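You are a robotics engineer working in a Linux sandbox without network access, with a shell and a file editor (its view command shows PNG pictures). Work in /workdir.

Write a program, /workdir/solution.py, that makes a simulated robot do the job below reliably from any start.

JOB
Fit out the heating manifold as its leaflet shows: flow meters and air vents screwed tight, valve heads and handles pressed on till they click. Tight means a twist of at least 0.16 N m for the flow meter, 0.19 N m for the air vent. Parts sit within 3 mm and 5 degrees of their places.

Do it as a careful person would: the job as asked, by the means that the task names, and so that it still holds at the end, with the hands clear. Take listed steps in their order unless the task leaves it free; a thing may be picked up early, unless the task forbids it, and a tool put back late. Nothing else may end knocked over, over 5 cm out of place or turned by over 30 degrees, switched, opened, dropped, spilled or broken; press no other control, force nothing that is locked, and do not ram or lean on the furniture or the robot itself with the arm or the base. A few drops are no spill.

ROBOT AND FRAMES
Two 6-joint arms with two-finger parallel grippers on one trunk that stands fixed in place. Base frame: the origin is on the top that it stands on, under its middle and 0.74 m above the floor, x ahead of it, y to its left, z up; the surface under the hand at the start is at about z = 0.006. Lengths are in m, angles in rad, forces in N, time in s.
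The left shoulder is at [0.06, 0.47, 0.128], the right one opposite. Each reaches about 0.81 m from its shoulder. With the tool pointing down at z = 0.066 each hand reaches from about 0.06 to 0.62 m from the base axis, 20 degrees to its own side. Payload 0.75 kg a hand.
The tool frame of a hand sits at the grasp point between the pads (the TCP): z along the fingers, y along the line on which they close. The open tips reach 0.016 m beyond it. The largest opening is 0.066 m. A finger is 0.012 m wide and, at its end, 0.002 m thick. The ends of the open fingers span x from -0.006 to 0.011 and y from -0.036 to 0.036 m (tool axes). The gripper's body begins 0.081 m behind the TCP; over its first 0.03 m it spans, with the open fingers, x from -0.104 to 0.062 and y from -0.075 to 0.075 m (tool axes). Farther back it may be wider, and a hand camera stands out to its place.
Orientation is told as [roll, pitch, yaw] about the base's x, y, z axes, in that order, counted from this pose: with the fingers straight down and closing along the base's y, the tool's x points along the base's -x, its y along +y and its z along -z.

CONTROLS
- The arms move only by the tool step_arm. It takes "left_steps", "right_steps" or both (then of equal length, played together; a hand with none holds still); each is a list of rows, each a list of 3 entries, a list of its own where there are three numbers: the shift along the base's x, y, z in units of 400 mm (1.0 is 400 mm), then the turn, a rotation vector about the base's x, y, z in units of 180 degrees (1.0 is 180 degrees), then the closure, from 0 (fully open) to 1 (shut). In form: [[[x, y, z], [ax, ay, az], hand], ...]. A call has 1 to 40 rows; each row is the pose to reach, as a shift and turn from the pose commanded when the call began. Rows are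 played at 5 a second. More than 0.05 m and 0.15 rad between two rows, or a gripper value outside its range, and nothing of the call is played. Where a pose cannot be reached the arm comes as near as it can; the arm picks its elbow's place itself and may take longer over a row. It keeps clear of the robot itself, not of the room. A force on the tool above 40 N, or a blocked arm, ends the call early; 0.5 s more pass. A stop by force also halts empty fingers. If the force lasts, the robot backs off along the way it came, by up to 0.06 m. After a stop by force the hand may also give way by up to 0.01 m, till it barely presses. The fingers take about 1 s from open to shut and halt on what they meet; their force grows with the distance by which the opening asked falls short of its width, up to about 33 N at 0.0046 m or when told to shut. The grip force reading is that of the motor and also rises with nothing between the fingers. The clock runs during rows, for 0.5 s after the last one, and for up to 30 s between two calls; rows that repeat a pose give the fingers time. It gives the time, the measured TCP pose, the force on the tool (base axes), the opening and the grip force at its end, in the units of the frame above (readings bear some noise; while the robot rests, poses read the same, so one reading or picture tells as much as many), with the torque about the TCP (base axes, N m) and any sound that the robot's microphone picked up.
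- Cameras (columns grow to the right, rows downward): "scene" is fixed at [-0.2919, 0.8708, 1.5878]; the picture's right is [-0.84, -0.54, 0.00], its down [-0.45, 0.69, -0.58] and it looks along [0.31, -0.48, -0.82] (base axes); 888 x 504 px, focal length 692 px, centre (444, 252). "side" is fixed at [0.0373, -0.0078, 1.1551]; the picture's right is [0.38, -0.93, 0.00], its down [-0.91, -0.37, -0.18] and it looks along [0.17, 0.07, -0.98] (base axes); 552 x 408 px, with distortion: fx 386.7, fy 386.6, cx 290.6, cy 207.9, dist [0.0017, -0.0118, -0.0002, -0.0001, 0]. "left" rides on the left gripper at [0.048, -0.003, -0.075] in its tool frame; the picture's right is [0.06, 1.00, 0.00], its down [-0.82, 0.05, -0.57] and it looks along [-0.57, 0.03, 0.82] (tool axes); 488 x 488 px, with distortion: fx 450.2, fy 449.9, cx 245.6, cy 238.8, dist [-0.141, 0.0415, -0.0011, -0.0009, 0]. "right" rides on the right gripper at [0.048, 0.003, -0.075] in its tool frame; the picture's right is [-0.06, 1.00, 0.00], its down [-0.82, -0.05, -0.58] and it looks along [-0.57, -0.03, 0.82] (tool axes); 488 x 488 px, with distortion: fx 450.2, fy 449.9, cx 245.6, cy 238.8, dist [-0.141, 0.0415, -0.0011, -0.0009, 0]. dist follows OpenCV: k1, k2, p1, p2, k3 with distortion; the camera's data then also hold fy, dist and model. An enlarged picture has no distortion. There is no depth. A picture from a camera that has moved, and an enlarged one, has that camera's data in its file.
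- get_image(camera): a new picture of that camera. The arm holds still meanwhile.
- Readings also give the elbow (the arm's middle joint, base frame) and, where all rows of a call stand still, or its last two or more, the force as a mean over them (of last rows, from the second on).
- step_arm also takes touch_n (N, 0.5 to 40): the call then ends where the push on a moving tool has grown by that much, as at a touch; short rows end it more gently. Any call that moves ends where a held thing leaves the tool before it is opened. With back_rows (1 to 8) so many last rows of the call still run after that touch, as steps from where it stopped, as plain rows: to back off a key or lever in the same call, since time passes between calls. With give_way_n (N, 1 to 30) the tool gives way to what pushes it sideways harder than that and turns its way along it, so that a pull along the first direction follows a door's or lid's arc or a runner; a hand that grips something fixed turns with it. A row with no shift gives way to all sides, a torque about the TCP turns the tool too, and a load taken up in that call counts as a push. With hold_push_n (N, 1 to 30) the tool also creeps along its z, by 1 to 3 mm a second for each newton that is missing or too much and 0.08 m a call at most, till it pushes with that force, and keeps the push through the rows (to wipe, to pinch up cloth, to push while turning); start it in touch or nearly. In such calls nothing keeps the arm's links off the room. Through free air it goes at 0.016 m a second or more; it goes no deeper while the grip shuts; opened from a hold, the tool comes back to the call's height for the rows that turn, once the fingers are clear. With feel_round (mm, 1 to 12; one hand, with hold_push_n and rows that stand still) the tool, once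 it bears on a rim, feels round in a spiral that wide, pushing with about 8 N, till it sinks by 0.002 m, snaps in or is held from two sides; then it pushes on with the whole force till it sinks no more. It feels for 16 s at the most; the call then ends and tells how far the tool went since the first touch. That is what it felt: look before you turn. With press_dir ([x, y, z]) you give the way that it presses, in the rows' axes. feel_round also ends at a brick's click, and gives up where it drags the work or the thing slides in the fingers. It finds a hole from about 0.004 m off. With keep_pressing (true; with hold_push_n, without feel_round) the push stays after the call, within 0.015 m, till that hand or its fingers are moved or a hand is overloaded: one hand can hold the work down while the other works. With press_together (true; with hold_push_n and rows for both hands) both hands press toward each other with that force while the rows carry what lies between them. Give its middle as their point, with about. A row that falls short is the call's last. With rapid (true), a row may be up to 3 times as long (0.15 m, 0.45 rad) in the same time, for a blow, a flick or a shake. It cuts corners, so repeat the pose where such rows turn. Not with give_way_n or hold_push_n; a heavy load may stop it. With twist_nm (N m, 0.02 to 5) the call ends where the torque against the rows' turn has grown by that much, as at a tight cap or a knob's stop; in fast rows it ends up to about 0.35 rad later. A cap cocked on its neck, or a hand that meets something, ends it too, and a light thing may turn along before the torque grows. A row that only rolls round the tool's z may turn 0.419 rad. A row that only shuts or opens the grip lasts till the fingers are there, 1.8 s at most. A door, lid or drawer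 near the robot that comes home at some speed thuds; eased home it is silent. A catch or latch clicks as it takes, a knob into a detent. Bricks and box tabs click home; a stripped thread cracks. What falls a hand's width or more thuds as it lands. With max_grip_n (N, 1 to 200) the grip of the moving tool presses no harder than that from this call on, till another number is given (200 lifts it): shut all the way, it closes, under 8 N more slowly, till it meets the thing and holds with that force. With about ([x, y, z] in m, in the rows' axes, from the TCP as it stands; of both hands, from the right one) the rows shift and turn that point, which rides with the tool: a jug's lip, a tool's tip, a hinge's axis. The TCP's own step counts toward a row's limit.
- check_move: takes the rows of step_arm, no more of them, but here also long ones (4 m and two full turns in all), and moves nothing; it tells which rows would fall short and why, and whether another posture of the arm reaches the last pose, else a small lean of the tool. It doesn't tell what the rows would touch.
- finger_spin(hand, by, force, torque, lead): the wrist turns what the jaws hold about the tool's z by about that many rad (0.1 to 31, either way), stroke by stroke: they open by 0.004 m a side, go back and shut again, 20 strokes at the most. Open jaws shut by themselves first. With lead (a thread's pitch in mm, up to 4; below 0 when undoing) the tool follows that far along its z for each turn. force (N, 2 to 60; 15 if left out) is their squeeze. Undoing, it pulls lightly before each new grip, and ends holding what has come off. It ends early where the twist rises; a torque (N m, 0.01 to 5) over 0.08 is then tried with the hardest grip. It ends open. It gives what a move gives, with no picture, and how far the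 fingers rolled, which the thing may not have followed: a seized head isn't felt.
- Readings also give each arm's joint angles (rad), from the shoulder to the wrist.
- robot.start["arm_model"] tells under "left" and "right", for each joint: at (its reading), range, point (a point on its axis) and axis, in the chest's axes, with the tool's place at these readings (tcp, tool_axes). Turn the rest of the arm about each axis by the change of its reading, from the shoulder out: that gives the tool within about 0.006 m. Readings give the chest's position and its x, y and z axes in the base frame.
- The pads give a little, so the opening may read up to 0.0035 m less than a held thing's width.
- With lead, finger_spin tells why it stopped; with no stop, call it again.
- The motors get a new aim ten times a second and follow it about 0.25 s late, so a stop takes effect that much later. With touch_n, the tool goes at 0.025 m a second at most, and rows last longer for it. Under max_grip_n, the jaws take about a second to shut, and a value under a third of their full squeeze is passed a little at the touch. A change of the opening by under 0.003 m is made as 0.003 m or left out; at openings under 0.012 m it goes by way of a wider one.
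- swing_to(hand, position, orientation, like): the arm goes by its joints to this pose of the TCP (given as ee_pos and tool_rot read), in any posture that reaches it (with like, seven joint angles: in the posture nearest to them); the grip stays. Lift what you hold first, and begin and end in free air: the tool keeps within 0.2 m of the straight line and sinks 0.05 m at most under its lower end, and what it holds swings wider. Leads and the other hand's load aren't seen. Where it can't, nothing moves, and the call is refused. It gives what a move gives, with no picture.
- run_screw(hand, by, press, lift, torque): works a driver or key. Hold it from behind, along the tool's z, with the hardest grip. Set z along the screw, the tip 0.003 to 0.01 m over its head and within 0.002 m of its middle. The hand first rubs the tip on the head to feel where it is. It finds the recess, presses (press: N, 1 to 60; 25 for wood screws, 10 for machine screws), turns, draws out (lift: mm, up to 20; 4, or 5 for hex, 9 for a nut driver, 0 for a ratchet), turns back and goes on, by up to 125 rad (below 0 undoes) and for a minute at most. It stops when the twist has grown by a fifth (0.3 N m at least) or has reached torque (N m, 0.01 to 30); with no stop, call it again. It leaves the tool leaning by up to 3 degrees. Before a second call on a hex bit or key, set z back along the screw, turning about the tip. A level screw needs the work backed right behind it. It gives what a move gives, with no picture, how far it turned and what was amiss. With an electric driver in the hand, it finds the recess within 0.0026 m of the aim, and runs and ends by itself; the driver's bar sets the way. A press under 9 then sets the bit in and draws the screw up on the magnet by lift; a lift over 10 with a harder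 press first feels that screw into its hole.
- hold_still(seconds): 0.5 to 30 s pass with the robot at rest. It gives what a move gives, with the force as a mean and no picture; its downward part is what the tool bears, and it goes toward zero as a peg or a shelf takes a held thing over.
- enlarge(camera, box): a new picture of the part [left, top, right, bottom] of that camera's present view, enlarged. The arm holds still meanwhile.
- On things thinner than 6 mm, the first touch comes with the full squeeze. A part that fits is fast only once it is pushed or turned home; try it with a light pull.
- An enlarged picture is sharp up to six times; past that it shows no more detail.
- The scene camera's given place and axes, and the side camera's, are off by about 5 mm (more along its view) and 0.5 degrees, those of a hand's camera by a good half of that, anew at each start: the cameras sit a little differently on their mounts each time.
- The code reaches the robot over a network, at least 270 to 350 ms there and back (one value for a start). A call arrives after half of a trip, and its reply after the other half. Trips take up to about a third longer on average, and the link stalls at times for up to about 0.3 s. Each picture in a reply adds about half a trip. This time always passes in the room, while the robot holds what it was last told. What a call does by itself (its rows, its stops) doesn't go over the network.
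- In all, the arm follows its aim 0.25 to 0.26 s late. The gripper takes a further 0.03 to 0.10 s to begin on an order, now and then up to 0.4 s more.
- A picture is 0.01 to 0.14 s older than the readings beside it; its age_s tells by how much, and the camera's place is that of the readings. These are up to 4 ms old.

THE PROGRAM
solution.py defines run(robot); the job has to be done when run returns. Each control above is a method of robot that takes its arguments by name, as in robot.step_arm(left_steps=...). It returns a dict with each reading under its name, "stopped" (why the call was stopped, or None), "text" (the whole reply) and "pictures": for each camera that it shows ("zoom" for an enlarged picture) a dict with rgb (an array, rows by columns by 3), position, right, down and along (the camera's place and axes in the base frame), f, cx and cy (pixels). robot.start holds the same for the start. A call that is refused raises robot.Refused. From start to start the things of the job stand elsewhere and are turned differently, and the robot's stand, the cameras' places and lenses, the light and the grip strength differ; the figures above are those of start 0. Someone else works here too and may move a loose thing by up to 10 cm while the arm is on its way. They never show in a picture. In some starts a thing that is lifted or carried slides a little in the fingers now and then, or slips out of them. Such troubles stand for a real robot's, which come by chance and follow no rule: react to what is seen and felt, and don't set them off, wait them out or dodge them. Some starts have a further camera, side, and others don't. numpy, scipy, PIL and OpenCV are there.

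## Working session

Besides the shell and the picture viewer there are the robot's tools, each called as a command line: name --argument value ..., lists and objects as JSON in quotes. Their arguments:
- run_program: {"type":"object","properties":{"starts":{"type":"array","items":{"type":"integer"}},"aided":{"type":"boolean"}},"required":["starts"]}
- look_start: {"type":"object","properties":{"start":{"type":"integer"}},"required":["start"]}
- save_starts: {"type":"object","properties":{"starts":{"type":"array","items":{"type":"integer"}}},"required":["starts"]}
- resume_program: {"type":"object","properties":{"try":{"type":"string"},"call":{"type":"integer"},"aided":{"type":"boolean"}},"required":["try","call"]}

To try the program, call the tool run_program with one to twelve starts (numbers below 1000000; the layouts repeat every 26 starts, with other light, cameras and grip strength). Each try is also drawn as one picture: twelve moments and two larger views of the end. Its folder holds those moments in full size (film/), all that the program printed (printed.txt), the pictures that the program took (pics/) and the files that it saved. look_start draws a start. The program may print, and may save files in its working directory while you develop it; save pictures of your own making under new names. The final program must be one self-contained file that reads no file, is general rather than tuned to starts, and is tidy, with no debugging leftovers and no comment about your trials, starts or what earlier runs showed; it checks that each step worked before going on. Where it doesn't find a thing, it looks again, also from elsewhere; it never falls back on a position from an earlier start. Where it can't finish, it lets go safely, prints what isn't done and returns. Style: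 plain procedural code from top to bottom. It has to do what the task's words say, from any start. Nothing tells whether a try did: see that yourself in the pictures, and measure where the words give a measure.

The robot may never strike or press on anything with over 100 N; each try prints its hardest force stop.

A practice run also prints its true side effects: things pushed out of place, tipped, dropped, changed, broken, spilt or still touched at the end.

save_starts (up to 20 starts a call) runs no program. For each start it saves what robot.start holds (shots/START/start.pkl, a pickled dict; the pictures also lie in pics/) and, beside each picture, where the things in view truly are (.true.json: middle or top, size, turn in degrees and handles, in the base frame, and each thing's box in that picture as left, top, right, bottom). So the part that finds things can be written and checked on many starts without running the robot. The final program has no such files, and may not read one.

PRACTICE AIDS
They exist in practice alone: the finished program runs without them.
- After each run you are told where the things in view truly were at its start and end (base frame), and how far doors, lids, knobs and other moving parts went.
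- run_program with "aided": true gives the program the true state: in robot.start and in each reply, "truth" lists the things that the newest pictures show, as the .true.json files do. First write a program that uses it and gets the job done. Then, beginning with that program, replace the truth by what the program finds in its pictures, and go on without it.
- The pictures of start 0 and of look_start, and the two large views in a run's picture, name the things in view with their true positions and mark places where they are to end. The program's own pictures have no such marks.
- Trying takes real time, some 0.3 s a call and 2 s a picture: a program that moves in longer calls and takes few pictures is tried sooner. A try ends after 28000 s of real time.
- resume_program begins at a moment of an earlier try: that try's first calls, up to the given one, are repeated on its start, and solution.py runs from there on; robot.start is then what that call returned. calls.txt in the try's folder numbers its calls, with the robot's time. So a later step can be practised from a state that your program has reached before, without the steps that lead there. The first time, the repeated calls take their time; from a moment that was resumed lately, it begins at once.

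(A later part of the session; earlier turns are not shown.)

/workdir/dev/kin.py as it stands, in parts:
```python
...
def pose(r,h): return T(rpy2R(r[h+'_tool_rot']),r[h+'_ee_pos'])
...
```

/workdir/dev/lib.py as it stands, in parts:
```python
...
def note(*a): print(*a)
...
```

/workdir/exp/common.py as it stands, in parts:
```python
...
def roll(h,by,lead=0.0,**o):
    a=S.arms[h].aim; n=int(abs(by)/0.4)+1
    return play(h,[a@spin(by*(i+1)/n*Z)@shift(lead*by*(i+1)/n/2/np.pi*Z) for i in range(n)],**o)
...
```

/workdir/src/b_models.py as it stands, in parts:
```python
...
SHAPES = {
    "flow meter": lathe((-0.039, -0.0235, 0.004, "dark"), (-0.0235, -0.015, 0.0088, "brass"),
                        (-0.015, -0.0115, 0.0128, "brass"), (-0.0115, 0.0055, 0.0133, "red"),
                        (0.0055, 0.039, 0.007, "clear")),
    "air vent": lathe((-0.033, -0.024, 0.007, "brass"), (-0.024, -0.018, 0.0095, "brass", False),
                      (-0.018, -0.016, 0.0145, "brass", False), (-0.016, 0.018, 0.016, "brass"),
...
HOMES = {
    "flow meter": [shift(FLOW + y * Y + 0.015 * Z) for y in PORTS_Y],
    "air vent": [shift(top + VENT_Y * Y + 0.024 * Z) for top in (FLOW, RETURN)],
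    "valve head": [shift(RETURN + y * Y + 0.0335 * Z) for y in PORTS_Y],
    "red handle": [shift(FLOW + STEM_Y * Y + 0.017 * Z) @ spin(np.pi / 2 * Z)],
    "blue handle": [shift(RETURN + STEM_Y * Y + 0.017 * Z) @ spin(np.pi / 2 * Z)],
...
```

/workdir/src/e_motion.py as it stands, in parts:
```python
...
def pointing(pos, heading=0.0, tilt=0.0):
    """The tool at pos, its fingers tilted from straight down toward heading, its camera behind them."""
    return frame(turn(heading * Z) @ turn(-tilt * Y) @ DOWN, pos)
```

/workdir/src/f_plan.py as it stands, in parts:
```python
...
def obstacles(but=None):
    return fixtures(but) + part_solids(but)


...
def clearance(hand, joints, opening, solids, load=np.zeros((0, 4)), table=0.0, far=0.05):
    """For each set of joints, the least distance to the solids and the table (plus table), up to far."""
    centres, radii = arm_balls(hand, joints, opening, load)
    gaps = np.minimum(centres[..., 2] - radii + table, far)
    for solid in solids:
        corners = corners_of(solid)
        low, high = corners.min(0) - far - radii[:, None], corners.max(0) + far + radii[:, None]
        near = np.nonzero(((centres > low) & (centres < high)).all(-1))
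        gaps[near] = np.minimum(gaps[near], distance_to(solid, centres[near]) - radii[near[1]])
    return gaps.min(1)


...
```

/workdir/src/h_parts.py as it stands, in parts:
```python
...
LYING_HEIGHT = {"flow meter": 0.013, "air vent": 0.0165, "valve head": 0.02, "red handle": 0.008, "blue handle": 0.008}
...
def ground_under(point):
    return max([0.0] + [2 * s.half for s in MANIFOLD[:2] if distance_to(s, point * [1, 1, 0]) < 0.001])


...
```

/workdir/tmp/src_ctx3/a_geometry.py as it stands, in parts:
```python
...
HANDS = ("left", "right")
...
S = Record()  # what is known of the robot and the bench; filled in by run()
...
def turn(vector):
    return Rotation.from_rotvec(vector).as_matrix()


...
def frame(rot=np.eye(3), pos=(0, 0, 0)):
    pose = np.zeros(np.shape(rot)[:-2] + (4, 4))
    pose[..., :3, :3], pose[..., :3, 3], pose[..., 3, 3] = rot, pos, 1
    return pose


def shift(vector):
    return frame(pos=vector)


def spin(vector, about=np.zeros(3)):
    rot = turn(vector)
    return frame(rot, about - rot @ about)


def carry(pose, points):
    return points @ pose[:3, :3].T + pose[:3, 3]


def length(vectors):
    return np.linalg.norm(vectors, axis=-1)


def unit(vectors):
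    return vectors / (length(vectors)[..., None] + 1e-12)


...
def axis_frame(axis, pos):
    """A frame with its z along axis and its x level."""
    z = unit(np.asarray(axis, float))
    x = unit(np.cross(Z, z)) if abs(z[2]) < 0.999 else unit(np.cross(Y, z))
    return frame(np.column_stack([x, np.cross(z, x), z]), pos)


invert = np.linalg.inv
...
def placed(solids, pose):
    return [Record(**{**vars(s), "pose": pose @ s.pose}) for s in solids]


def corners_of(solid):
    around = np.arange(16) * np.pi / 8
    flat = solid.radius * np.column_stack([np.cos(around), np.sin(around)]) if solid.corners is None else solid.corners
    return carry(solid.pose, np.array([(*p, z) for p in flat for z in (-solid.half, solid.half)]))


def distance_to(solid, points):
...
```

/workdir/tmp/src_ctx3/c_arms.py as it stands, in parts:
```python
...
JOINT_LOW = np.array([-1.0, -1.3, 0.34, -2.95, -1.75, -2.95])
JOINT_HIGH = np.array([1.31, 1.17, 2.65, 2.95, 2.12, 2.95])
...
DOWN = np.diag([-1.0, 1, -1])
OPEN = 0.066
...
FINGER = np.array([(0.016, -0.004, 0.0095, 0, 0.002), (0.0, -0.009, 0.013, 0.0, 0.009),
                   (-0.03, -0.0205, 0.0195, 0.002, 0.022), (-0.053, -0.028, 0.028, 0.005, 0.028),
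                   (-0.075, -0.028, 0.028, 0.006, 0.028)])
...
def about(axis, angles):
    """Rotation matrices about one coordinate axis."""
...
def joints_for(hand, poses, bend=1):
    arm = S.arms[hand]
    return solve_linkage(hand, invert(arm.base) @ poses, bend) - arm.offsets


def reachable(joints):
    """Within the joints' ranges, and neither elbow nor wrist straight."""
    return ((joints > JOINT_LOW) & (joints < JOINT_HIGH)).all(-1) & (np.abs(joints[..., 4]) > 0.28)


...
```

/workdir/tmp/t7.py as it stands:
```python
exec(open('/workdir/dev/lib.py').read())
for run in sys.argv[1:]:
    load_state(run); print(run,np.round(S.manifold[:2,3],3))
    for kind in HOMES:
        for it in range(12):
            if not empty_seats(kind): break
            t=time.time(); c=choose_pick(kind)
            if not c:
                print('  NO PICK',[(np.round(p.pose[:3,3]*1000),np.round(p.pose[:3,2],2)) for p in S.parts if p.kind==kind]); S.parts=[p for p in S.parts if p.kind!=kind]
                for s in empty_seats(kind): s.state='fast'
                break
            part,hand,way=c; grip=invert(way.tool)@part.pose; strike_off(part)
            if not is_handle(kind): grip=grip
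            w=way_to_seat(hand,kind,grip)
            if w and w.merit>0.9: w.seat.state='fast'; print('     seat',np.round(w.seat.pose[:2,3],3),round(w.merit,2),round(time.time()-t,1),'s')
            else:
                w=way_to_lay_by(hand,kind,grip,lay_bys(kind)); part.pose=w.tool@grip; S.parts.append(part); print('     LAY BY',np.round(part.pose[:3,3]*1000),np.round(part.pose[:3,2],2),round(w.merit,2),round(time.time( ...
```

```bash
cd /workdir && python3 - <<'E'
def sub(f,a,b):
    s=open(f).read(); assert a in s,(f,a); open(f,'w').write(s.replace(a,b,1))
sub('src/a_geometry.py','''    return carry(solid.pose, np.array([(*p, z) for p in flat for z in (-solid.half, solid.half)]))
''','''    return carry(solid.pose, np.column_stack([np.repeat(flat, 2, 0), np.tile([-solid.half, solid.half], len(flat))]))


def surface_of(solids, step=0.002):
    """Points all over the solids' sides and ends."""
    points = []
    for solid in solids:
        low, high = corners_of(solid).reshape(-1, 2, 3).swapaxes(0, 1)
        ring = np.vstack([np.linspace(a, b, 1 + int(length(b - a) / step), False) for a, b in zip(low, np.roll(low, -1, 0))])
        rise = np.linspace(0, 1, 2 + int(2 * solid.half / step))[:, None, None] * (high[0] - low[0])
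        inner = np.vstack([low.mean(0) + scale * (ring[::2] - low.mean(0)) for scale in (0.4, 0.7)])
        points += [(ring + rise).reshape(-1, 3), (inner + rise[[0, -1]]).reshape(-1, 3)]
    return np.vstack(points)
''')
sub('src/f_plan.py','''    for solid in solids:
        corners = corners_of(solid)
        low, high = corners.min(0) - far - radii[:, None], corners.max(0) + far + radii[:, None]
        near = np.nonzero(((centres > low) & (centres < high)).all(-1))
        gaps[near] = np.minimum(gaps[near], distance_to(solid, centres[near]) - radii[near[1]])
    return gaps.min(1)
''','''    groups = np.array_split(np.argsort(centres[0] @ (centres[0, -8] - centres[0, 0])), 8)
    spans = [(corners.min(0) - far, corners.max(0) + far) for corners in map(corners_of, solids)]
    for group in groups:
        points, size = centres[:, group], radii[group]
        lows, highs = (points - size[:, None]).min(1), (points + size[:, None]).max(1)
        overlaps = ((highs[:, None] > np.array(spans)[:, 0]) & (lows[:, None] < np.array(spans)[:, 1])).all(-1)
        for k in np.nonzero(overlaps.any(0))[0]:
            near = overlaps[:, k] & (gaps > -0.02)
            gaps[near] = np.minimum(gaps[near], (distance_to(solids[k], points[near]) - size).min(1))
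    return gaps
''')
sub('src/f_plan.py','gaps = np.minimum(centres[..., 2] - radii + table, far)','gaps = np.minimum(centres[..., 2] - radii + table, far).min(1)')
E
cat > src/j_grips.py <<'E'
# ---------------------------------------------------------------- choosing grips

# For each part: its width where it is gripped from the side, and how far above its middle that is.
GRIP_WIDTH = {"flow meter": 0.0266, "air vent": 0.032, "valve head": 0.04, "red handle": 0.056, "blue handle": 0.056}
GRIP_HEIGHT = {"flow meter": -0.002, "air vent": 0.004, "valve head": 0.006, "red handle": 0.005, "blue handle": 0.005}
PAD_X = 0.002  # the pads' middle in the tool frame
CIRCLE = np.arange(36) * np.pi / 18
SLANTS = np.radians(np.arange(30, 151, 7.5))
GOOD_PLAN = 2.5


def is_handle(kind):
    return kind.endswith("handle")


def opening_for(kind, spare=0.016):
    return min(GRIP_WIDTH[kind] + spare, OPEN)


def grip_pose(kind, slant, flip, x=PAD_X, z=0.0):
    """The tool in the part's frame: slanted away from its top, closing along its x, holding it at x, z of the pads."""
    return shift(GRIP_HEIGHT[kind] * Z) @ spin(slant * X) @ frame(DOWN) @ spin((flip - 0.5) * np.pi * Z) @ shift((-x, 0, -z))


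def turned_about_axis(kind, pose):
    """The poses in which the part looks the same."""
    if is_handle(kind):
        return pose @ frame(about(2, np.array([0, np.pi])))
    return axis_frame(pose[:3, 2], pose[:3, 3]) @ frame(about(2, CIRCLE))


def rate_paths(hand, paths, opening, solids, least=0.002):
    """For short paths of tool poses: how well the arm can follow each (below 0: not at all), and its joints."""
    merits, postures = np.full(len(paths), -1.0), np.zeros((*paths.shape[:2], 6))
    for bend in (1, -1):
        joints = joints_for(hand, paths, bend)
        able = np.nonzero(reachable(joints).all(1) & (np.abs(np.diff(joints, axis=1)).max((1, 2)) < 0.6))[0]
        if len(able):
            joints = joints[able]
            gaps = clearance(hand, joints.reshape(-1, 6), opening, solids, table=0.008, far=0.01).reshape(len(able), -1).min(1)
            merit = (np.where(gaps > least, 1 + 100 * gaps, -9) - 0.04 * np.abs(joints[:, 0, 3])
                     - np.maximum(0.6 - np.abs(joints[..., 4]).min(1), 0) - np.maximum(0.7 - joints[..., 2].min(1), 0)
                     - 1.5 * np.maximum(0.25 - np.minimum(joints - JOINT_LOW, JOINT_HIGH - joints)[..., [3, 5]].min((1, 2)), 0))
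            better = merit > merits[able]
            merits[able[better]], postures[able[better]] = merit[better], joints[better]
    return merits, postures


def pad_point(kind, tool, ground):
    """Where on the pads (x, z) a part on the ground has to be held for the fingertips to keep off the ground."""
    tips = carry(tool, np.array([(x, side * opening_for(kind) / 2, FINGER[0, 0]) for x in FINGER[0, 1:3] for side in (-1, 1)]))
    toward = unit(np.array([-0.7 * tool[2, 0], 0, 1 - 0.7 * tool[2, 2]]))
    depth = max((ground + 0.003 - tips[:, 2].min()) / -(tool[2, :3] @ toward), 0.002)
    return tuple(np.round(PAD_X * X + np.ceil(depth / 0.002 - 0.3) * 0.002 * toward, 3)[[0, 2]])


def approaches(tools):
    return np.stack([tools @ shift(-back * Z) for back in (0.055, 0.025, 0)], 1)


def ways_to_pick(hand, part):
    """For each side grip (slant, flip, x, z) that can be taken on the part, the best way to take it."""
    kind, ground, styles, tools = part.kind, ground_under(part.pose[:3, 3]), [], []
    twins = turned_about_axis(kind, part.pose)
    for slant, flip in product(SLANTS, (0, 1)):
        for tool in twins @ grip_pose(kind, slant, flip):
            if tool[2, 2] < -0.3 and abs(tool[2, 1]) < 0.4:
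                x, z = pad_point(kind, tool, ground)
                if z < 0.0135:
                    styles.append((slant, flip, x, z))
                    tools.append(tool @ shift((PAD_X - x, 0, -z)))
    if not tools:
        return {}
    tools = np.array(tools)
    merits, postures = rate_paths(hand, approaches(tools), opening_for(kind), obstacles(part))
    merits = np.where(merits > 0, np.maximum(merits - 0.8 * np.abs(tools[:, 2, 1]) - 15 * np.array(styles)[:, 3], 0.01), -1)
    ranked = {styles[i][:2]: i for i in np.argsort(merits) if merits[i] > 0}
    return {styles[i]: Record(merit=merits[i], joints=postures[i], tool=tools[i], opening=opening_for(kind), width=GRIP_WIDTH[kind])
            for i in ranked.values()}


def pinches(part):
    """All tool poses from which the fingertips would get some hold of the part: pose, opening, width and worth."""
    middle, floor = part.pose[:3, 3], ground_under(part.pose[:3, 3]) + 0.003
    cloud, found = surface_of(placed(SHAPES[part.kind], part.pose)) - middle, []
    places = np.array(list(product(np.arange(-0.024, 0.025, 0.002), np.arange(-0.016, 0.015, 0.003))))
    for heading, lean in product(CIRCLE[:18], (0, -0.12, 0.12, -0.3, 0.3, -0.55, 0.55, -0.8, 0.8)):
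        rot = pointing(middle, heading, lean)[:3, :3]
        local = cloud @ rot
        x, beyond = np.abs(local[:, 0] - places[:, :1]), local[:, 2] - places[:, 1:]
        inset = np.minimum(-beyond, 0.005 - 0.27 * beyond - x)
        sides = [[np.where(inset > least, side * local[:, 1], -1) for least in (-0.002, 0, 0.003)] for side in (-1, 1)]
        (left, right), touches = np.array(sides).max(-1), np.array(sides)[:, 2].argmax(-1)
        width, span = left[1] + right[1], left[0] + right[0]
        skew = length((local[touches[0]] - local[touches[1]])[:, ::2]) / np.maximum(width, 0.001)
        worth = (-150 * (width - left[2] - right[2]) - 0.5 * np.maximum(skew - 0.25, 0) - 15 * np.abs(places[:, 0])
                 - 0.4 * abs(lean) - 10 * np.maximum(0.004 - places[:, 1], 0))
        tips = middle + np.column_stack([places[:, 0], (right[0] - left[0]) / 2, places[:, 1]]) @ rot.T
        for i in np.nonzero((worth > -0.8) & (width > 0.005) & (span < 0.06) & (tips[:, 2] - 0.007 * abs(lean) > floor))[0]:
            for flip in (0, np.pi):
                tool = frame(rot @ about(2, flip), tips[i]) @ shift((-PAD_X, 0, -FINGER[0, 0]))
                found.append((tool, min(np.ceil(span[i] / 0.004 + 1.5) * 0.004, OPEN), width[i], worth[i]))
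    return found


def way_to_pinch(part):
    """For a part that allows no side grip: the hand and the best way to get any hold of it, or None."""
    found, solids, ways = pinches(part), obstacles(part), []
    for hand, opening in product(HANDS, {pinch[1] for pinch in found}):
        tools, _, widths, worths = map(np.array, zip(*[pinch for pinch in found if pinch[1] == opening]))
        merits, postures = rate_paths(hand, approaches(tools), opening, solids, 0.0005)
        merits = np.where(merits > 0, 1 + merits + worths + 0.25 * np.random.default_rng(part.failures).random(len(tools)) * min(part.failures, 2), -1)
        best = merits.argmax()
        ways.append((hand, Record(merit=merits[best], joints=postures[best], tool=tools[best], opening=opening, width=widths[best])))
    return max((way for way in ways if way[1].merit > 0), key=lambda way: way[1].merit, default=None)


def rate_puts(hand, kind, tools):
    """For each tool pose: how well a held part can be lowered to it and left there, and the joints on the way."""
    paths = np.stack([shift(0.045 * Z) @ tools, shift(0.02 * Z) @ tools, tools, tools @ shift(-0.04 * Z)], 1)
    return rate_paths(hand, paths, opening_for(kind, 0.01), obstacles())


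def next_seats(kind):
    """The empty seats that leave no gap between fitted parts, where the fingers would lack room."""
    row = [seat for seat in S.seats if seat.kind == kind]
    filled = [i for i, seat in enumerate(row) if seat.state != "empty"]
    return [seat for i, seat in enumerate(row) if seat.state == "empty" and (not filled or {i - 1, i + 1} & set(filled))]


def way_to_seat(hand, kind, grip):
    """The best way to set a part (grip: its pose in the tool frame) on one of the next seats, or None."""
    if grip[2, 2] > 0.05 or abs(grip[1, 0 if is_handle(kind) else 2] ** 2 - is_handle(kind)) > 0.05:
        return None
    seats, poses = zip(*[(seat, pose) for seat in next_seats(kind) for pose in turned_about_axis(kind, seat.pose)])
    tools = np.array(poses) @ invert(grip)
    merits, postures = rate_puts(hand, kind, tools)
    best = merits.argmax()
    merit = merits[best] - 0.6 * max(grip[2, 2] + 0.6, 0)
    return Record(merit=merit, joints=postures[best], tool=tools[best], seat=seats[best]) if merits[best] > 0 else None


def seat_merit(hand, kind, style):
    """How well a side grip serves to set the part on a seat; remembered until the seats change."""
    key = (hand, kind, style, tuple(seat.state == "empty" for seat in S.seats))
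    if key not in S.known_merits:
        way = way_to_seat(hand, kind, invert(grip_pose(kind, *style)))
        S.known_merits[key] = way.merit if way else -9
    return S.known_merits[key]


def lay_bys(kind):
    """Poses in which a part may be laid on the free bench, and how well it goes on to a seat from each."""
    spots = np.array(list(product(np.arange(-0.22, -0.04, 0.035), np.arange(-0.33, 0.4, 0.05), [LYING_HEIGHT[kind]])))
    spots = spots[np.min([distance_to(s, spots) for s in obstacles()], 0) > 0.05]
    poses = np.array([axis_frame(turn(yaw * Z) @ X, spot) @ spin(np.pi * Z) for spot in spots for yaw in CIRCLE[::3]])
    onward = np.zeros(len(poses))
    for hand, slant, flip in product(HANDS, SLANTS[1:8:2], (0, 1)):
        style = (slant, flip, *pad_point(kind, poses[0] @ grip_pose(kind, slant, flip), 0))
        if style[3] < 0.0135 and seat_merit(hand, kind, style) > 0:
            merits = rate_paths(hand, approaches(poses @ grip_pose(kind, *style)), opening_for(kind), obstacles())[0]
            onward = np.maximum(onward, (merits > 0) * (merits + seat_merit(hand, kind, style)))
    onward = onward.reshape(len(spots), -1)
    return poses, (0.8 * onward + 0.1 * np.roll(onward, 1, 1) + 0.1 * np.roll(onward, -1, 1)).ravel()


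def way_to_lay_by(hand, kind, grip, places):
    """The best way to lay a held part down so that it can be taken anew, or None."""
    poses, onward = places
    twins = turned_about_axis(kind, grip)
    tools = poses @ invert(twins[twins[:, 2, 1].argmax()])
    merits, postures = rate_puts(hand, kind, tools)
    merits = np.where(merits > 0, merits + onward + 0.3 - 0.5 * length(tools[:, :3, 3]), -1)
    best = merits.argmax()
    return Record(merit=merits[best], joints=postures[best], tool=tools[best]) if merits[best] > 0 else None


def choose_pick(parts, direct=True):
    """Which of these parts (all of one kind) to take next, the hand and the way, or None.

    Best is a grip that also serves to set the part on a seat; else one with which it can be laid by.
    """
    kind = parts[0].kind
    picks = [(part, hand, style, way) for part in parts for hand in HANDS for style, way in ways_to_pick(hand, part).items()]
    ease = np.array([way.merit - 0.3 * part.failures for part, _, _, way in picks])
    if not picks or ease.max() < 0.5:
        for part in sorted(parts, key=lambda part: part.failures):
            pinch = way_to_pinch(part)
            if pinch:
                note('pinch', kind, np.round(part.pose[:3, 3] * 1000), pinch[0], round(pinch[1].merit, 2), np.round(pinch[1].tool[:3, 3] * 1000), np.round(pinch[1].tool[:3, 1:3].T.ravel(), 2), round(pinch[1].width, 3), pinch[1].opening)
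                return (part, *pinch)
    if not picks:
        return None
    merits = ease + [seat_merit(hand, kind, style) if direct else -9 for _, hand, style, _ in picks]
    if merits.max() < GOOD_PLAN:
        places = lay_bys(kind)
        for i in np.argsort([0.3 * abs(style[0] - np.pi / 2) for _, _, style, _ in picks] - ease)[:10]:
            detour = way_to_lay_by(picks[i][1], kind, invert(grip_pose(kind, *picks[i][2])), places)
            if detour:
                merits[i] = max(merits[i], ease[i] + detour.merit - 5.2)
    part, hand, style, way = picks[merits.argmax()]
    note('choose', kind, np.round(part.pose[:3, 3] * 1000), hand, np.round(style, 3), 'pick', round(way.merit, 2), 'seat', round(seat_merit(hand, kind, style), 2), 'total', round(max(merits), 2), len(picks))
    return part, hand, way


E
sed -i 's/c=choose_pick(kind)/c=choose_pick([p for p in S.parts if p.kind==kind])/; s/for it in range(12)/for it in range(len(HOMES[kind])*3)/' tmp/t7.py; time python3 tmp/t7.py 020_start26 020_start33 | cut -c1-170
```

```text
[0.345 0.027] [0.018 0.001 0.017] [array([ 0.339, -0.008]), array([0.337, 0.001])]
020_start26 [ 0.338 -0.003]
choose flow meter [ 124. -248.   13.] right [1.178 1.    0.004 0.012] pick 1.42 seat 1.24 total 2.66 23
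     seat [ 0.045 -0.075] 1.24 0.7 s
choose flow meter [-237.  -98.   13.] left [ 0.785  0.    -0.002  0.013] pick 1.26 seat 1.28 total 2.54 7
     seat [ 0.045 -0.025] 1.28 0.4 s
choose flow meter [-107. -139.   13.] right [1.44  0.    0.001 0.012] pick 1.55 seat -9 total 1.7 5
     LAY BY [-185.  -30.   13.] [1. 0. 0.] 5.34 1.1 s
choose flow meter [-185.  -30.   13.] left [1.178 1.    0.003 0.008] pick 1.87 seat 1.17 total 3.04 8
     seat [0.045 0.025] 1.17 0.3 s
pinch flow meter [  50. -187.   13.] right 2.3 [  51. -187.   38.] [-1.    0.    0.    0.    0.3  -0.96] 0.024 0.052000000000000005
     LAY BY [-185. -130.   13.] [ 0.5   0.87 -0.  ] 5.01 6.1 s
choose flow meter [-185. -130.   13.] left [0.916 1.    0.004 0.008] pick 1.85 seat 1.19 total 3.04 26
     seat [0.045 0.075] 1.18 0.4 s
choose air vent [ -60. -359.   17.] right [1.44  0.    0.002 0.002] pick 1.96 seat 1.71 total 3.67 18
     seat [ 0.045 -0.135] 1.71 0.3 s
pinch air vent [  89. -307.   15.] right 2.97 [  92. -310.   26.] [ 0.34  0.94  0.    0.    0.   -1.  ] 0.053 0.064
     LAY BY [-185. -130.   16.] [ 0.87 -0.5   0.  ] 6.11 7.8 s
choose air vent [-185. -130.   16.] right [0.916 1.    0.003 0.004] pick 1.91 seat 1.97 total 3.89 16
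     seat [-0.045 -0.135] 1.97 0.3 s
choose valve head [164. 353.  20.] left [0.916 1.    0.003 0.002] pick 1.95 seat 1.96 total 3.91 71
     seat [-0.045  0.075] 1.96 1.5 s
choose valve head [126. 101.  19.] left [0.524 1.    0.006 0.009] pick 0.94 seat 1.88 total 2.81 40
     seat [-0.045  0.025] 1.88 0.7 s
choose valve head [ -3. 232.  19.] left [1.833 1.    0.002 0.002] pick 1.96 seat -9 total 2.66 38
     LAY BY [-45. 270.  20.] [ 0.5   0.87 -0.  ] 5.95 2.0 s
choose valve head [-45. 270.  20.] left [0.524 1.    0.003 0.002] pick 1.94 seat 1.99 total 3.92 43
     seat [-0.045 -0.025] 1.99 0.4 s
choose valve head [-126.  140.   20.] right [1.178 1.    0.004 0.01 ] pick 0.96 seat 1.59 total 2.55 17
     seat [-0.045 -0.075] 1.59 0.3 s
pinch red handle [-216.  161.    7.] left 2.9 [-212.  161.   21.] [ 0.    1.    0.   -0.12  0.   -0.99] 0.057 0.064
     LAY BY [-80. 270.   8.] [0.87 0.5  0.  ] 6.07 1.8 s
choose red handle [-80. 270.   8.] left [0.785 1.    0.006 0.013] pick 1.78 seat 1.97 total 3.75 19
     seat [0.045 0.136] 1.97 0.1 s
pinch blue handle [-98.  26.   7.] left 2.07 [-95.  27.  22.] [ 0.    1.    0.    0.12  0.   -0.99] 0.057 0.064
     LAY BY [-150.   20.    8.] [ 0.5  -0.87 -0.  ] 2.22 4.9 s
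choose blue handle [-150.   20.    8.] left [1.702 0.    0.003 0.012] pick 1.82 seat -9 total -1.18 4
     LAY BY [-150.   20.    8.] [ 0.5  -0.87  0.  ] 2.22 0.3 s
choose blue handle [-150.   20.    8.] left [1.702 0.    0.003 0.012] pick 1.82 seat -9 total -1.18 4
     LAY BY [-150.   20.    8.] [ 0.5  -0.87  0.  ] 2.22 0.3 s
[ 0.338 -0.024] [-0.011  0.002 -0.005] [array([0.365, 0.001]), array([0.332, 0.004])]
020_start33 [0.348 0.003]
choose flow meter [-173. -252.   13.] right [1.178 1.    0.003 0.008] pick 1.87 seat 1.19 total 3.06 45
     seat [ 0.045 -0.075] 1.19 0.7 s
choose flow meter [ 137. -275.   13.] right [0.916 1.    0.004 0.008] pick 1.85 seat 1.19 total 3.04 32
     seat [ 0.045 -0.025] 1.19 0.4 s
choose flow meter [-164. -156.   13.] right [1.702 1.    0.002 0.008] pick 1.88 seat -9 total 1.75 9
     LAY BY [-150.   20.   13.] [-0.5   0.87 -0.  ] 5.07 0.7 s
choose flow meter [-150.   20.   13.] left [1.178 1.    0.003 0.008] pick 1.87 seat 1.17 total 3.04 22
     seat [0.045 0.025] 1.17 0.2 s
pinch flow meter [ -75. -338.   11.] right 2.65 [ -67. -344.   36.] [-1.    0.    0.    0.    0.3  -0.96] 0.021 0.036000000000000004
     LAY BY [-150.   20.   13.] [-0.5   0.87 -0.  ] 5.08 3.1 s
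choose flow meter [-150.   20.   13.] left [1.178 1.    0.003 0.008] pick 1.87 seat 1.18 total 3.06 22
     seat [0.045 0.075] 1.17 0.2 s
choose air vent [ 103. -349.   17.] right [1.309 1.    0.002 0.004] pick 1.93 seat 1.76 total 3.69 23
     seat [ 0.045 -0.135] 1.76 0.4 s
pinch air vent [  9. -57.  29.] right 1.9 [ 13. -58.  48.] [ 0.    1.    0.    0.3   0.   -0.96] 0.031 0.04
     LAY BY [-220.  -80.   17.] [ 1. -0.  0.] 6.12 11.6 s
choose air vent [-220.  -80.   17.] right [0.916 1.    0.003 0.004] pick 1.92 seat 1.97 total 3.89 14
     seat [-0.045 -0.135] 1.96 0.2 s
choose valve head [-159.  129.   21.] left [0.916 0.    0.001 0.002] pick 1.97 seat 1.96 total 3.92 90
     seat [-0.045  0.075] 1.96 1.3 s
choose valve head [-103.  246.   22.] left [1.047 0.    0.002 0.002] pick 1.68 seat 1.47 total 3.15 55
     seat [-0.045  0.025] 1.45 0.4 s
choose valve head [145. 279.  22.] left [1.571 1.    0.002 0.002] pick 1.97 seat -9 total 2.65 39
     LAY BY [-220.  220.   20.] [ 1.  0. -0.] 5.88 1.5 s
choose valve head [-220.  220.   20.] left [0.654 1.    0.003 0.002] pick 1.94 seat 1.83 total 3.76 36
     seat [-0.045 -0.025] 1.82 0.2 s
choose valve head [-209.  336.   21.] left [1.702 0.    0.002 0.008] pick 1.57 seat -9 total 1.93 17
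     LAY BY [-150.  -80.   20.] [-0. -1. -0.] 5.55 1.4 s
choose valve head [-150.  -80.   20.] right [0.524 1.    0.003 0.002] pick 1.93 seat 1.99 total 3.92 34
     seat [-0.045 -0.075] 1.99 0.3 s
choose red handle [-57. 381.   8.] left [0.785 1.    0.006 0.013] pick 1.74 seat 1.97 total 3.71 8
     seat [0.045 0.136] 1.97 0.1 s
choose blue handle [ 13. 236.   8.] left [1.571 1.    0.002 0.012] pick 1.25 seat -9 total -1.73 2
     LAY BY [-150.   20.    8.] [1. 0. 0.] 2.22 0.3 s
choose blue handle [-150.   20.    8.] left [1.571 1.    0.002 0.012] pick 1.82 seat -9 total -1.17 1
     LAY BY [-150.   20.    8.] [1. 0. 0.] 2.22 0.2 s
choose blue handle [-150.   20.    8.] left [1.571 1.    0.002 0.012] pick 1.82 seat -9 total -1.17 1
     LAY BY [-150.   20.    8.] [1. 0. 0.] 2.22 0.2 s
real	0m53.789s
user	0m52.412s
sys	0m1.377s
```

```bash
cd /workdir && python3 - <<'E'
def sub(f,a,b):
    s=open(f).read(); assert a in s,(f,a); open(f,'w').write(s.replace(a,b,1))
f='src/j_grips.py'
s=open(f).read()
i=s.index('# For each part: its width'); j=s.index('def turned_about_axis')
s=s[:i]+'''# The places where a part is gripped: its width there, how far above its middle that is, and the turn about its z
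# from its x to the line on which the fingers close. The first is the one by which it is set on its seat.
HANDLE_SITES = [(0.016, -0.002, np.pi / 2), (0.056, 0.005, 0)]
SITES = {"flow meter": [(0.0266, -0.002, 0)], "air vent": [(0.032, 0.004, 0)], "valve head": [(0.04, 0.006, 0)],
         "red handle": HANDLE_SITES, "blue handle": HANDLE_SITES}
# By how much a part stands above its home before it is screwed or pressed.
PERCH = {"flow meter": 0.006, "air vent": 0.006, "valve head": 0.0, "red handle": 0.0, "blue handle": 0.0}
PAD_X = 0.002  # the pads' middle in the tool frame
CIRCLE = np.arange(36) * np.pi / 18
SLANTS = np.radians(np.arange(0, 151, 7.5))
GOOD_PLAN = 2.6


def is_handle(kind):
    return kind.endswith("handle")


def opening_for(width, spare=0.016):
    return min(width + spare, OPEN)


def grip_pose(site, slant, flip, x=PAD_X, z=0.0):
    """The tool in the part's frame: slanted away from its top, holding the site at x, z of the pads."""
    return (frame(about(2, site[2]), site[1] * Z) @ frame(about(0, slant) @ DOWN @ about(2, (flip - 0.5) * np.pi))
            @ shift((-x, 0, -z)))


'''+s[j:]
i=s.index('def pad_point'); j=s.index('def approaches')
s=s[:i]+'''def pad_point(site, tool, ground):
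    """Where on the pads (x, z) a part on the ground has to be held for the fingertips to keep off the ground."""
    tips = np.array([(x, side * opening_for(site[0]) / 2, FINGER[0, 0]) for x in FINGER[0, 1:3] for side in (-1, 1)])
    toward = unit(np.array([-0.7 * tool[2, 0], 0, 1 - 0.7 * tool[2, 2]]))
    depth = max((ground + 0.003 - carry(tool, tips)[:, 2].min()) / -(tool[2, :3] @ toward), 0.002)
    return tuple(np.round(PAD_X * X + np.ceil(depth / 0.002 - 0.3) * 0.002 * toward, 3)[[0, 2]])


'''+s[j:]
i=s.index('def ways_to_pick'); j=s.index('def pinches')
s=s[:i]+'''def ways_to_pick(hand, part, site):
    """For each grip (site, slant, flip, x, z) that can be taken on the part, the best way to take it."""
    ground, twins, styles, tools = ground_under(part.pose[:3, 3]), turned_about_axis(part.kind, part.pose), [], []
    for slant, flip in product(SLANTS, (0, 1)):
        for tool in twins @ grip_pose(site, slant, flip):
            if tool[2, 2] < -0.45 and abs(tool[2, 1]) < 0.4:
                x, z = pad_point(site, tool, ground)
                if z < 0.0135:
                    styles.append((site, slant, flip, x, z))
                    tools.append(tool @ shift((PAD_X - x, 0, -z)))
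    if not tools:
        return {}
    tools, depths = np.array(tools), np.array([style[4] for style in styles])
    merits, postures = rate_paths(hand, approaches(tools), opening_for(site[0]), obstacles(part))
    merits = np.where(merits > 0, np.maximum(merits - 0.8 * np.abs(tools[:, 2, 1]) - 15 * depths, 0.01), -1)
    ranked = {styles[i][:3]: i for i in np.argsort(merits) if merits[i] > 0}
    return {styles[i]: Record(merit=merits[i], joints=postures[i], tool=tools[i], opening=opening_for(site[0]), width=site[0])
            for i in ranked.values()}


'''+s[j:]
i=s.index('def rate_puts')
s=s[:i]+'''def rate_puts(hand, width, tools):
    """For each tool pose: how well a held part can be lowered to it and left there, and the joints on the way."""
    paths = np.stack([shift(0.045 * Z) @ tools, shift(0.02 * Z) @ tools, tools, tools @ shift(-0.04 * Z)], 1)
    return rate_paths(hand, paths, opening_for(width, 0.01), obstacles())


def next_seats(kind):
    """The empty seats that leave no gap between fitted parts, where the fingers would lack room."""
    row = [seat for seat in S.seats if seat.kind == kind]
    filled = [i for i, seat in enumerate(row) if seat.state != "empty"]
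    return [seat for i, seat in enumerate(row) if seat.state == "empty" and (not filled or {i - 1, i + 1} & set(filled))]


def way_to_seat(hand, kind, grip):
    """The best way to set a part (grip: its pose in the tool frame) on one of the next seats, or None."""
    if grip[2, 2] > 0.05 or (abs(grip[1, 1]) < 0.97 if is_handle(kind) else abs(grip[1, 2]) > 0.2):
        return None
    seats, poses = zip(*[(seat, pose) for seat in next_seats(kind) for pose in turned_about_axis(kind, seat.pose)])
    tools = shift(PERCH[kind] * Z) @ np.array(poses) @ invert(grip)
    merits, postures = rate_puts(hand, SITES[kind][0][0], tools)
    best = merits.argmax()
    merit = merits[best] - 0.6 * max(grip[2, 2] + 0.6, 0)
    return Record(merit=merit, joints=postures[best], tool=tools[best], seat=seats[best]) if merits[best] > 0 else None


def seat_merit(hand, kind, style):
    """How well a grip serves to set the part on a seat; remembered until the seats change."""
    key = (hand, kind, style, tuple(seat.state == "empty" for seat in S.seats))
    if key not in S.known_merits:
        way = way_to_seat(hand, kind, invert(grip_pose(*style)))
        S.known_merits[key] = way.merit if way else -9
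    return S.known_merits[key]


def onward_merits(poses, site, slants, gain):
    """How well a part is taken from each pose on the bench; gain(hand, style) tells what a grip is good for."""
    best = np.zeros(len(poses))
    for hand, slant, flip in product(HANDS, slants, (0, 1)):
        style = (site, slant, flip, *pad_point(site, poses[0] @ grip_pose(site, slant, flip), 0))
        if style[4] < 0.0135 and gain(hand, style) > 0:
            merits = rate_paths(hand, approaches(poses @ grip_pose(*style)), opening_for(site[0]), obstacles())[0]
            best = np.maximum(best, (merits > 0) * (merits + gain(hand, style)))
    best = best.reshape(-1, 12)
    return (0.8 * best + 0.1 * np.roll(best, 1, 1) + 0.1 * np.roll(best, -1, 1)).ravel()


def lay_bys(kind):
    """Poses in which a part may be left on the free bench, and how well it goes on to a seat from each."""
    def seating(hand, style):
        return seat_merit(hand, kind, style)

    spots = np.array(list(product(np.arange(-0.22, -0.04, 0.035), np.arange(-0.33, 0.4, 0.05), [LYING_HEIGHT[kind]])))
    spots = spots[np.min([distance_to(s, spots) for s in obstacles()], 0) > 0.05]
    lying = np.array([frame(about(2, yaw) @ about(0, -np.pi / 2), spot) for spot in spots for yaw in CIRCLE[::3]])
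    if not is_handle(kind):
        return lying, onward_merits(lying, SITES[kind][0], SLANTS[5:12:2], seating)
    # A handle can be had by its flat sides only once it stands, and stood up only from a steep grip on its wing tips.
    standing = shift((0.013 - LYING_HEIGHT[kind]) * Z) @ lying @ spin(np.pi / 2 * X)
    return np.concatenate([lying, standing]), np.append(onward_merits(lying, HANDLE_SITES[1], SLANTS[5:7], lambda *_: 0.5),
                                                        onward_merits(standing, HANDLE_SITES[0], SLANTS[:3], seating))


def way_to_lay_by(hand, kind, grip, width, places):
    """The best way to leave a held part on the bench so that it can be taken anew, or None."""
    poses, onward = places
    twins = turned_about_axis(kind, grip)
    tools = poses @ invert(twins[twins[:, 2, 1].argmax()])
    merits, postures = rate_puts(hand, width, tools)
    merits = np.where(merits > 0, merits + onward + 0.3 - 0.5 * length(tools[:, :3, 3]), -1)
    best = merits.argmax()
    return Record(merit=merits[best], joints=postures[best], tool=tools[best], pose=poses[best]) if merits[best] > 0 else None


def choose_pick(parts, direct=True):
    """Which of these parts (all of one kind) to take next, the hand and the way, or None.

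    Best is a grip that also serves to set the part on a seat; else one with which it can be laid by.
    """
    kind = parts[0].kind
    picks = [(part, hand, style, way) for part, hand, site in product(parts, HANDS, SITES[kind])
             for style, way in ways_to_pick(hand, part, site).items()]
    ease = np.array([way.merit - 0.3 * part.failures for part, _, _, way in picks])
    if not picks or ease.max() < 0.5:
        for part in sorted(parts, key=lambda part: part.failures):
            pinch = way_to_pinch(part)
            if pinch:
                note('pinch', kind, np.round(part.pose[:3, 3] * 1000), pinch[0], round(pinch[1].merit, 2), np.round(pinch[1].tool[:3, 3] * 1000), np.round(pinch[1].tool[:3, 1:3].T.ravel(), 2), round(pinch[1].width, 3), round(pinch[1].opening, 3))
                return (part, *pinch)
    if not picks:
        return None
    merits = ease + [seat_merit(hand, kind, style) if direct else -9 for _, hand, style, _ in picks]
    if merits.max() < GOOD_PLAN:
        places = lay_bys(kind)
        for i in np.argsort(-ease)[:40]:
            _, hand, style, way = picks[i]
            detour = way_to_lay_by(hand, kind, invert(grip_pose(*style)), way.width, places)
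            if detour:
                merits[i] = max(merits[i], ease[i] + detour.merit - 5.2)
    part, hand, style, way = picks[merits.argmax()]
    note('choose', kind, np.round(part.pose[:3, 3] * 1000), np.round(part.pose[:3, 2], 2), hand, style[0][0], np.round(style[1:], 3), 'pick', round(way.merit, 2), 'seat', round(seat_merit(hand, kind, style), 2), 'total', round(max(merits), 2), len(picks))
    return part, hand, way


'''
open(f,'w').write(s)
sub('tmp/t7.py',"way_to_lay_by(hand,kind,grip,lay_bys(kind)); part.pose=w.tool@grip;","way_to_lay_by(hand,kind,grip,way.width,lay_bys(kind)); part.pose=w.pose;")
sub('tmp/t7.py',"len(HOMES[kind])*3","len(HOMES[kind])*4")
E
time python3 tmp/t7.py 020_start26 020_start33 020_start36| cut -c1-170 | grep -A1 -E "handle|NO|start|pinch|meter"
```

```text
020_start26 [ 0.338 -0.003]
choose flow meter [ 124. -248.   13.] [0.73 0.68 0.03] right 0.0266 [1.178 1.    0.004 0.012] pick 1.42 seat 1.83 total 3.25 23
     seat [ 0.045 -0.075] 1.83 0.5 s
choose flow meter [-237.  -98.   13.] [ 0.17  0.99 -0.03] left 0.0266 [ 0.785  0.    -0.002  0.013] pick 1.26 seat 1.86 total 3.12 7
     seat [ 0.045 -0.025] 1.86 0.2 s
choose flow meter [-107. -139.   13.] [-0.74  0.68 -0.02] right 0.0266 [1.44  0.    0.001 0.012] pick 1.55 seat -9 total 2.3 5
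     LAY BY [-185.  -30.   13.] [ 1. -0.  0.] 5.94 1.3 s
choose flow meter [-185.  -30.   13.] [ 1. -0.  0.] left 0.0266 [1.178 1.    0.003 0.008] pick 1.87 seat 1.77 total 3.64 8
     seat [0.045 0.025] 1.77 0.2 s
pinch flow meter [  50. -187.   13.] right 2.3 [  51. -187.   38.] [-1.    0.    0.    0.    0.3  -0.96] 0.024 0.052
     LAY BY [-150. -130.   13.] [0.5  0.87 0.  ] 5.54 4.8 s
choose flow meter [-150. -130.   13.] [0.5  0.87 0.  ] left 0.0266 [1.178 1.    0.003 0.008] pick 1.86 seat 1.77 total 3.63 21
     seat [0.045 0.075] 1.77 0.3 s
--
pinch air vent [  89. -307.   15.] right 2.97 [  92. -310.   26.] [ 0.34  0.94  0.    0.    0.   -1.  ] 0.053 0.064
     LAY BY [-185. -130.   16.] [ 0.87 -0.5   0.  ] 6.12 6.0 s
--
pinch red handle [-216.  161.    7.] left 2.9 [-212.  161.   21.] [ 0.    1.    0.   -0.12  0.   -0.99] 0.057 0.064
     LAY BY [-45. 270.   8.] [0.5  0.87 0.  ] 4.63 2.1 s
choose red handle [-45. 270.   8.] [0.5  0.87 0.  ] left 0.056 [0.654 1.    0.006 0.011] pick 1.8 seat -9 total 2.37 19
     LAY BY [-150.  220.   13.] [0. 0. 1.] 5.76 3.2 s
choose red handle [-150.  220.   13.] [0. 0. 1.] left 0.016 [0.131 0.    0.003 0.01 ] pick 1.85 seat 1.61 total 3.45 27
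     seat [0.045 0.136] 1.61 0.1 s
pinch blue handle [-98.  26.   7.] left 2.07 [-95.  27.  22.] [ 0.    1.    0.    0.12  0.   -0.99] 0.057 0.064
     LAY BY [-45. 270.   8.] [0.5  0.87 0.  ] 4.63 5.3 s
choose blue handle [-45. 270.   8.] [0.5  0.87 0.  ] left 0.056 [0.654 1.    0.006 0.011] pick 1.8 seat -9 total 2.37 19
     LAY BY [-150.  220.   13.] [0. 0. 1.] 5.76 3.5 s
choose blue handle [-150.  220.   13.] [0. 0. 1.] left 0.016 [0.131 0.    0.003 0.01 ] pick 1.85 seat 1.61 total 3.45 27
     seat [-0.045  0.136] 1.61 0.1 s
--
020_start33 [0.348 0.003]
choose flow meter [-173. -252.   13.] [ 1.   -0.06 -0.02] right 0.0266 [1.178 1.    0.003 0.008] pick 1.87 seat 1.78 total 3.65 45
     seat [ 0.045 -0.075] 1.78 0.7 s
choose flow meter [ 137. -275.   13.] [-0.17 -0.99  0.01] right 0.0266 [0.916 1.    0.004 0.008] pick 1.85 seat 1.75 total 3.61 32
     seat [ 0.045 -0.025] 1.75 0.4 s
choose flow meter [-164. -156.   13.] [-0.99 -0.16 -0.02] right 0.0266 [1.44  0.    0.001 0.012] pick 1.63 seat -9 total 2.35 9
     LAY BY [-185.  -80.   13.] [0.87 0.5  0.  ] 5.91 1.2 s
choose flow meter [-185.  -80.   13.] [0.87 0.5  0.  ] left 0.0266 [1.178 1.    0.003 0.008] pick 1.86 seat 1.77 total 3.63 13
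     seat [0.045 0.025] 1.77 0.3 s
pinch flow meter [ -75. -338.   11.] right 2.65 [ -67. -344.   36.] [-1.    0.    0.    0.    0.3  -0.96] 0.021 0.036
     LAY BY [-150.   20.   13.] [-0.5   0.87  0.  ] 5.91 3.4 s
choose flow meter [-150.   20.   13.] [-0.5   0.87  0.  ] left 0.0266 [1.178 1.    0.003 0.008] pick 1.87 seat 1.77 total 3.64 22
     seat [0.045 0.075] 1.77 0.2 s
--
pinch air vent [  9. -57.  29.] right 1.9 [ 13. -58.  48.] [ 0.    1.    0.    0.3   0.   -0.96] 0.031 0.04
     LAY BY [-220.  -80.   16.] [ 1. -0.  0.] 6.12 12.2 s
--
choose red handle [-57. 381.   8.] [ 0.29 -0.96  0.  ] left 0.056 [0.785 1.    0.006 0.013] pick 1.74 seat -9 total 2.31 8
     LAY BY [-220.  120.   13.] [-0.  0.  1.] 5.77 2.5 s
choose red handle [-220.  120.   13.] [-0.  0.  1.] left 0.016 [0.131 0.    0.003 0.01 ] pick 1.84 seat 1.61 total 3.45 20
     seat [0.045 0.136] 1.61 0.1 s
choose blue handle [ 13. 236.   8.] [-0.99  0.16  0.02] left 0.056 [1.571 1.    0.002 0.012] pick 1.25 seat -9 total 0.68 2
     LAY BY [-45. 270.   8.] [0.5  0.87 0.  ] 4.63 2.0 s
choose blue handle [-45. 270.   8.] [0.5  0.87 0.  ] left 0.056 [0.654 1.    0.006 0.011] pick 1.8 seat -9 total 2.37 19
     LAY BY [-220.  120.   13.] [-0.  0.  1.] 5.77 3.7 s
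choose blue handle [-220.  120.   13.] [-0.  0.  1.] left 0.016 [0.131 0.    0.003 0.01 ] pick 1.84 seat 1.61 total 3.45 20
     seat [-0.045  0.136] 1.61 0.1 s
--
020_start36 [0.344 0.198]
choose flow meter [ 167. -368.   14.] [-0.98  0.18  0.01] right 0.0266 [1.178 1.    0.003 0.008] pick 1.87 seat 1.77 total 3.64 46
     seat [ 0.045 -0.075] 1.77 0.7 s
choose flow meter [-211. -278.   13.] [-0.21 -0.98 -0.02] right 0.0266 [1.178 1.    0.004 0.012] pick 1.46 seat 1.45 total 2.92 25
     seat [ 0.045 -0.025] 1.45 0.4 s
choose flow meter [ -89. -116.   16.] [ 0.92 -0.33  0.22] left 0.0266 [1.44  1.    0.002 0.012] pick 1.32 seat 1.04 total 2.36 5
     seat [0.045 0.025] 1.12 0.7 s
pinch flow meter [-129. -268.   13.] right 2.85 [-141. -280.   24.] [ 0. -1.  0.  0.  0. -1.] 0.048 0.06
     LAY BY [-150. -130.   13.] [-0.87 -0.5   0.  ] 5.63 4.0 s
choose flow meter [-150. -130.   13.] [-0.87 -0.5   0.  ] left 0.0266 [1.44  1.    0.002 0.008] pick 1.88 seat 1.43 total 3.31 13
     seat [0.045 0.075] 1.43 0.1 s
--
pinch air vent [  -8. -119.   28.] left 1.6 [  -3. -116.   51.] [ 0.    1.    0.    0.12  0.   -0.99] 0.049 0.056
     LAY BY [-185. -130.   16.] [ 0.87 -0.5   0.  ] 6.1 11.6 s
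--
choose red handle [186. 414.   7.] [ 0.91 -0.42 -0.  ] left 0.056 [1.571 1.    0.002 0.012] pick 1.81 seat -9 total 1.26 2
     LAY BY [-45. 270.   8.] [0.5  0.87 0.  ] 4.64 1.7 s
choose red handle [-45. 270.   8.] [0.5  0.87 0.  ] left 0.056 [0.654 1.    0.006 0.011] pick 1.73 seat -9 total 2.32 19
     LAY BY [-185.   70.   13.] [0. 0. 1.] 5.8 3.4 s
choose red handle [-185.   70.   13.] [0. 0. 1.] left 0.016 [0.131 0.    0.003 0.01 ] pick 1.85 seat 1.61 total 3.45 21
     seat [0.045 0.136] 1.61 0.0 s
choose blue handle [ 51. 238.   7.] [-0.98 -0.18  0.  ] left 0.056 [ 2.225  1.    -0.002  0.013] pick 1.78 seat -9 total 1.14 2
     LAY BY [-80. 320.   8.] [ 0.5  -0.87  0.  ] 4.57 1.7 s
choose blue handle [-80. 320.   8.] [ 0.5  -0.87  0.  ] left 0.056 [0.785 1.    0.006 0.013] pick 1.79 seat -9 total 2.38 15
     LAY BY [-185.   70.   13.] [0. 0. 1.] 5.79 2.6 s
choose blue handle [-185.   70.   13.] [0. 0. 1.] left 0.016 [0.131 0.    0.003 0.01 ] pick 1.85 seat 1.61 total 3.45 21
     seat [-0.045  0.136] 1.61 0.0 s
real	1m43.166s
user	1m41.452s
sys	0m1.838s
```

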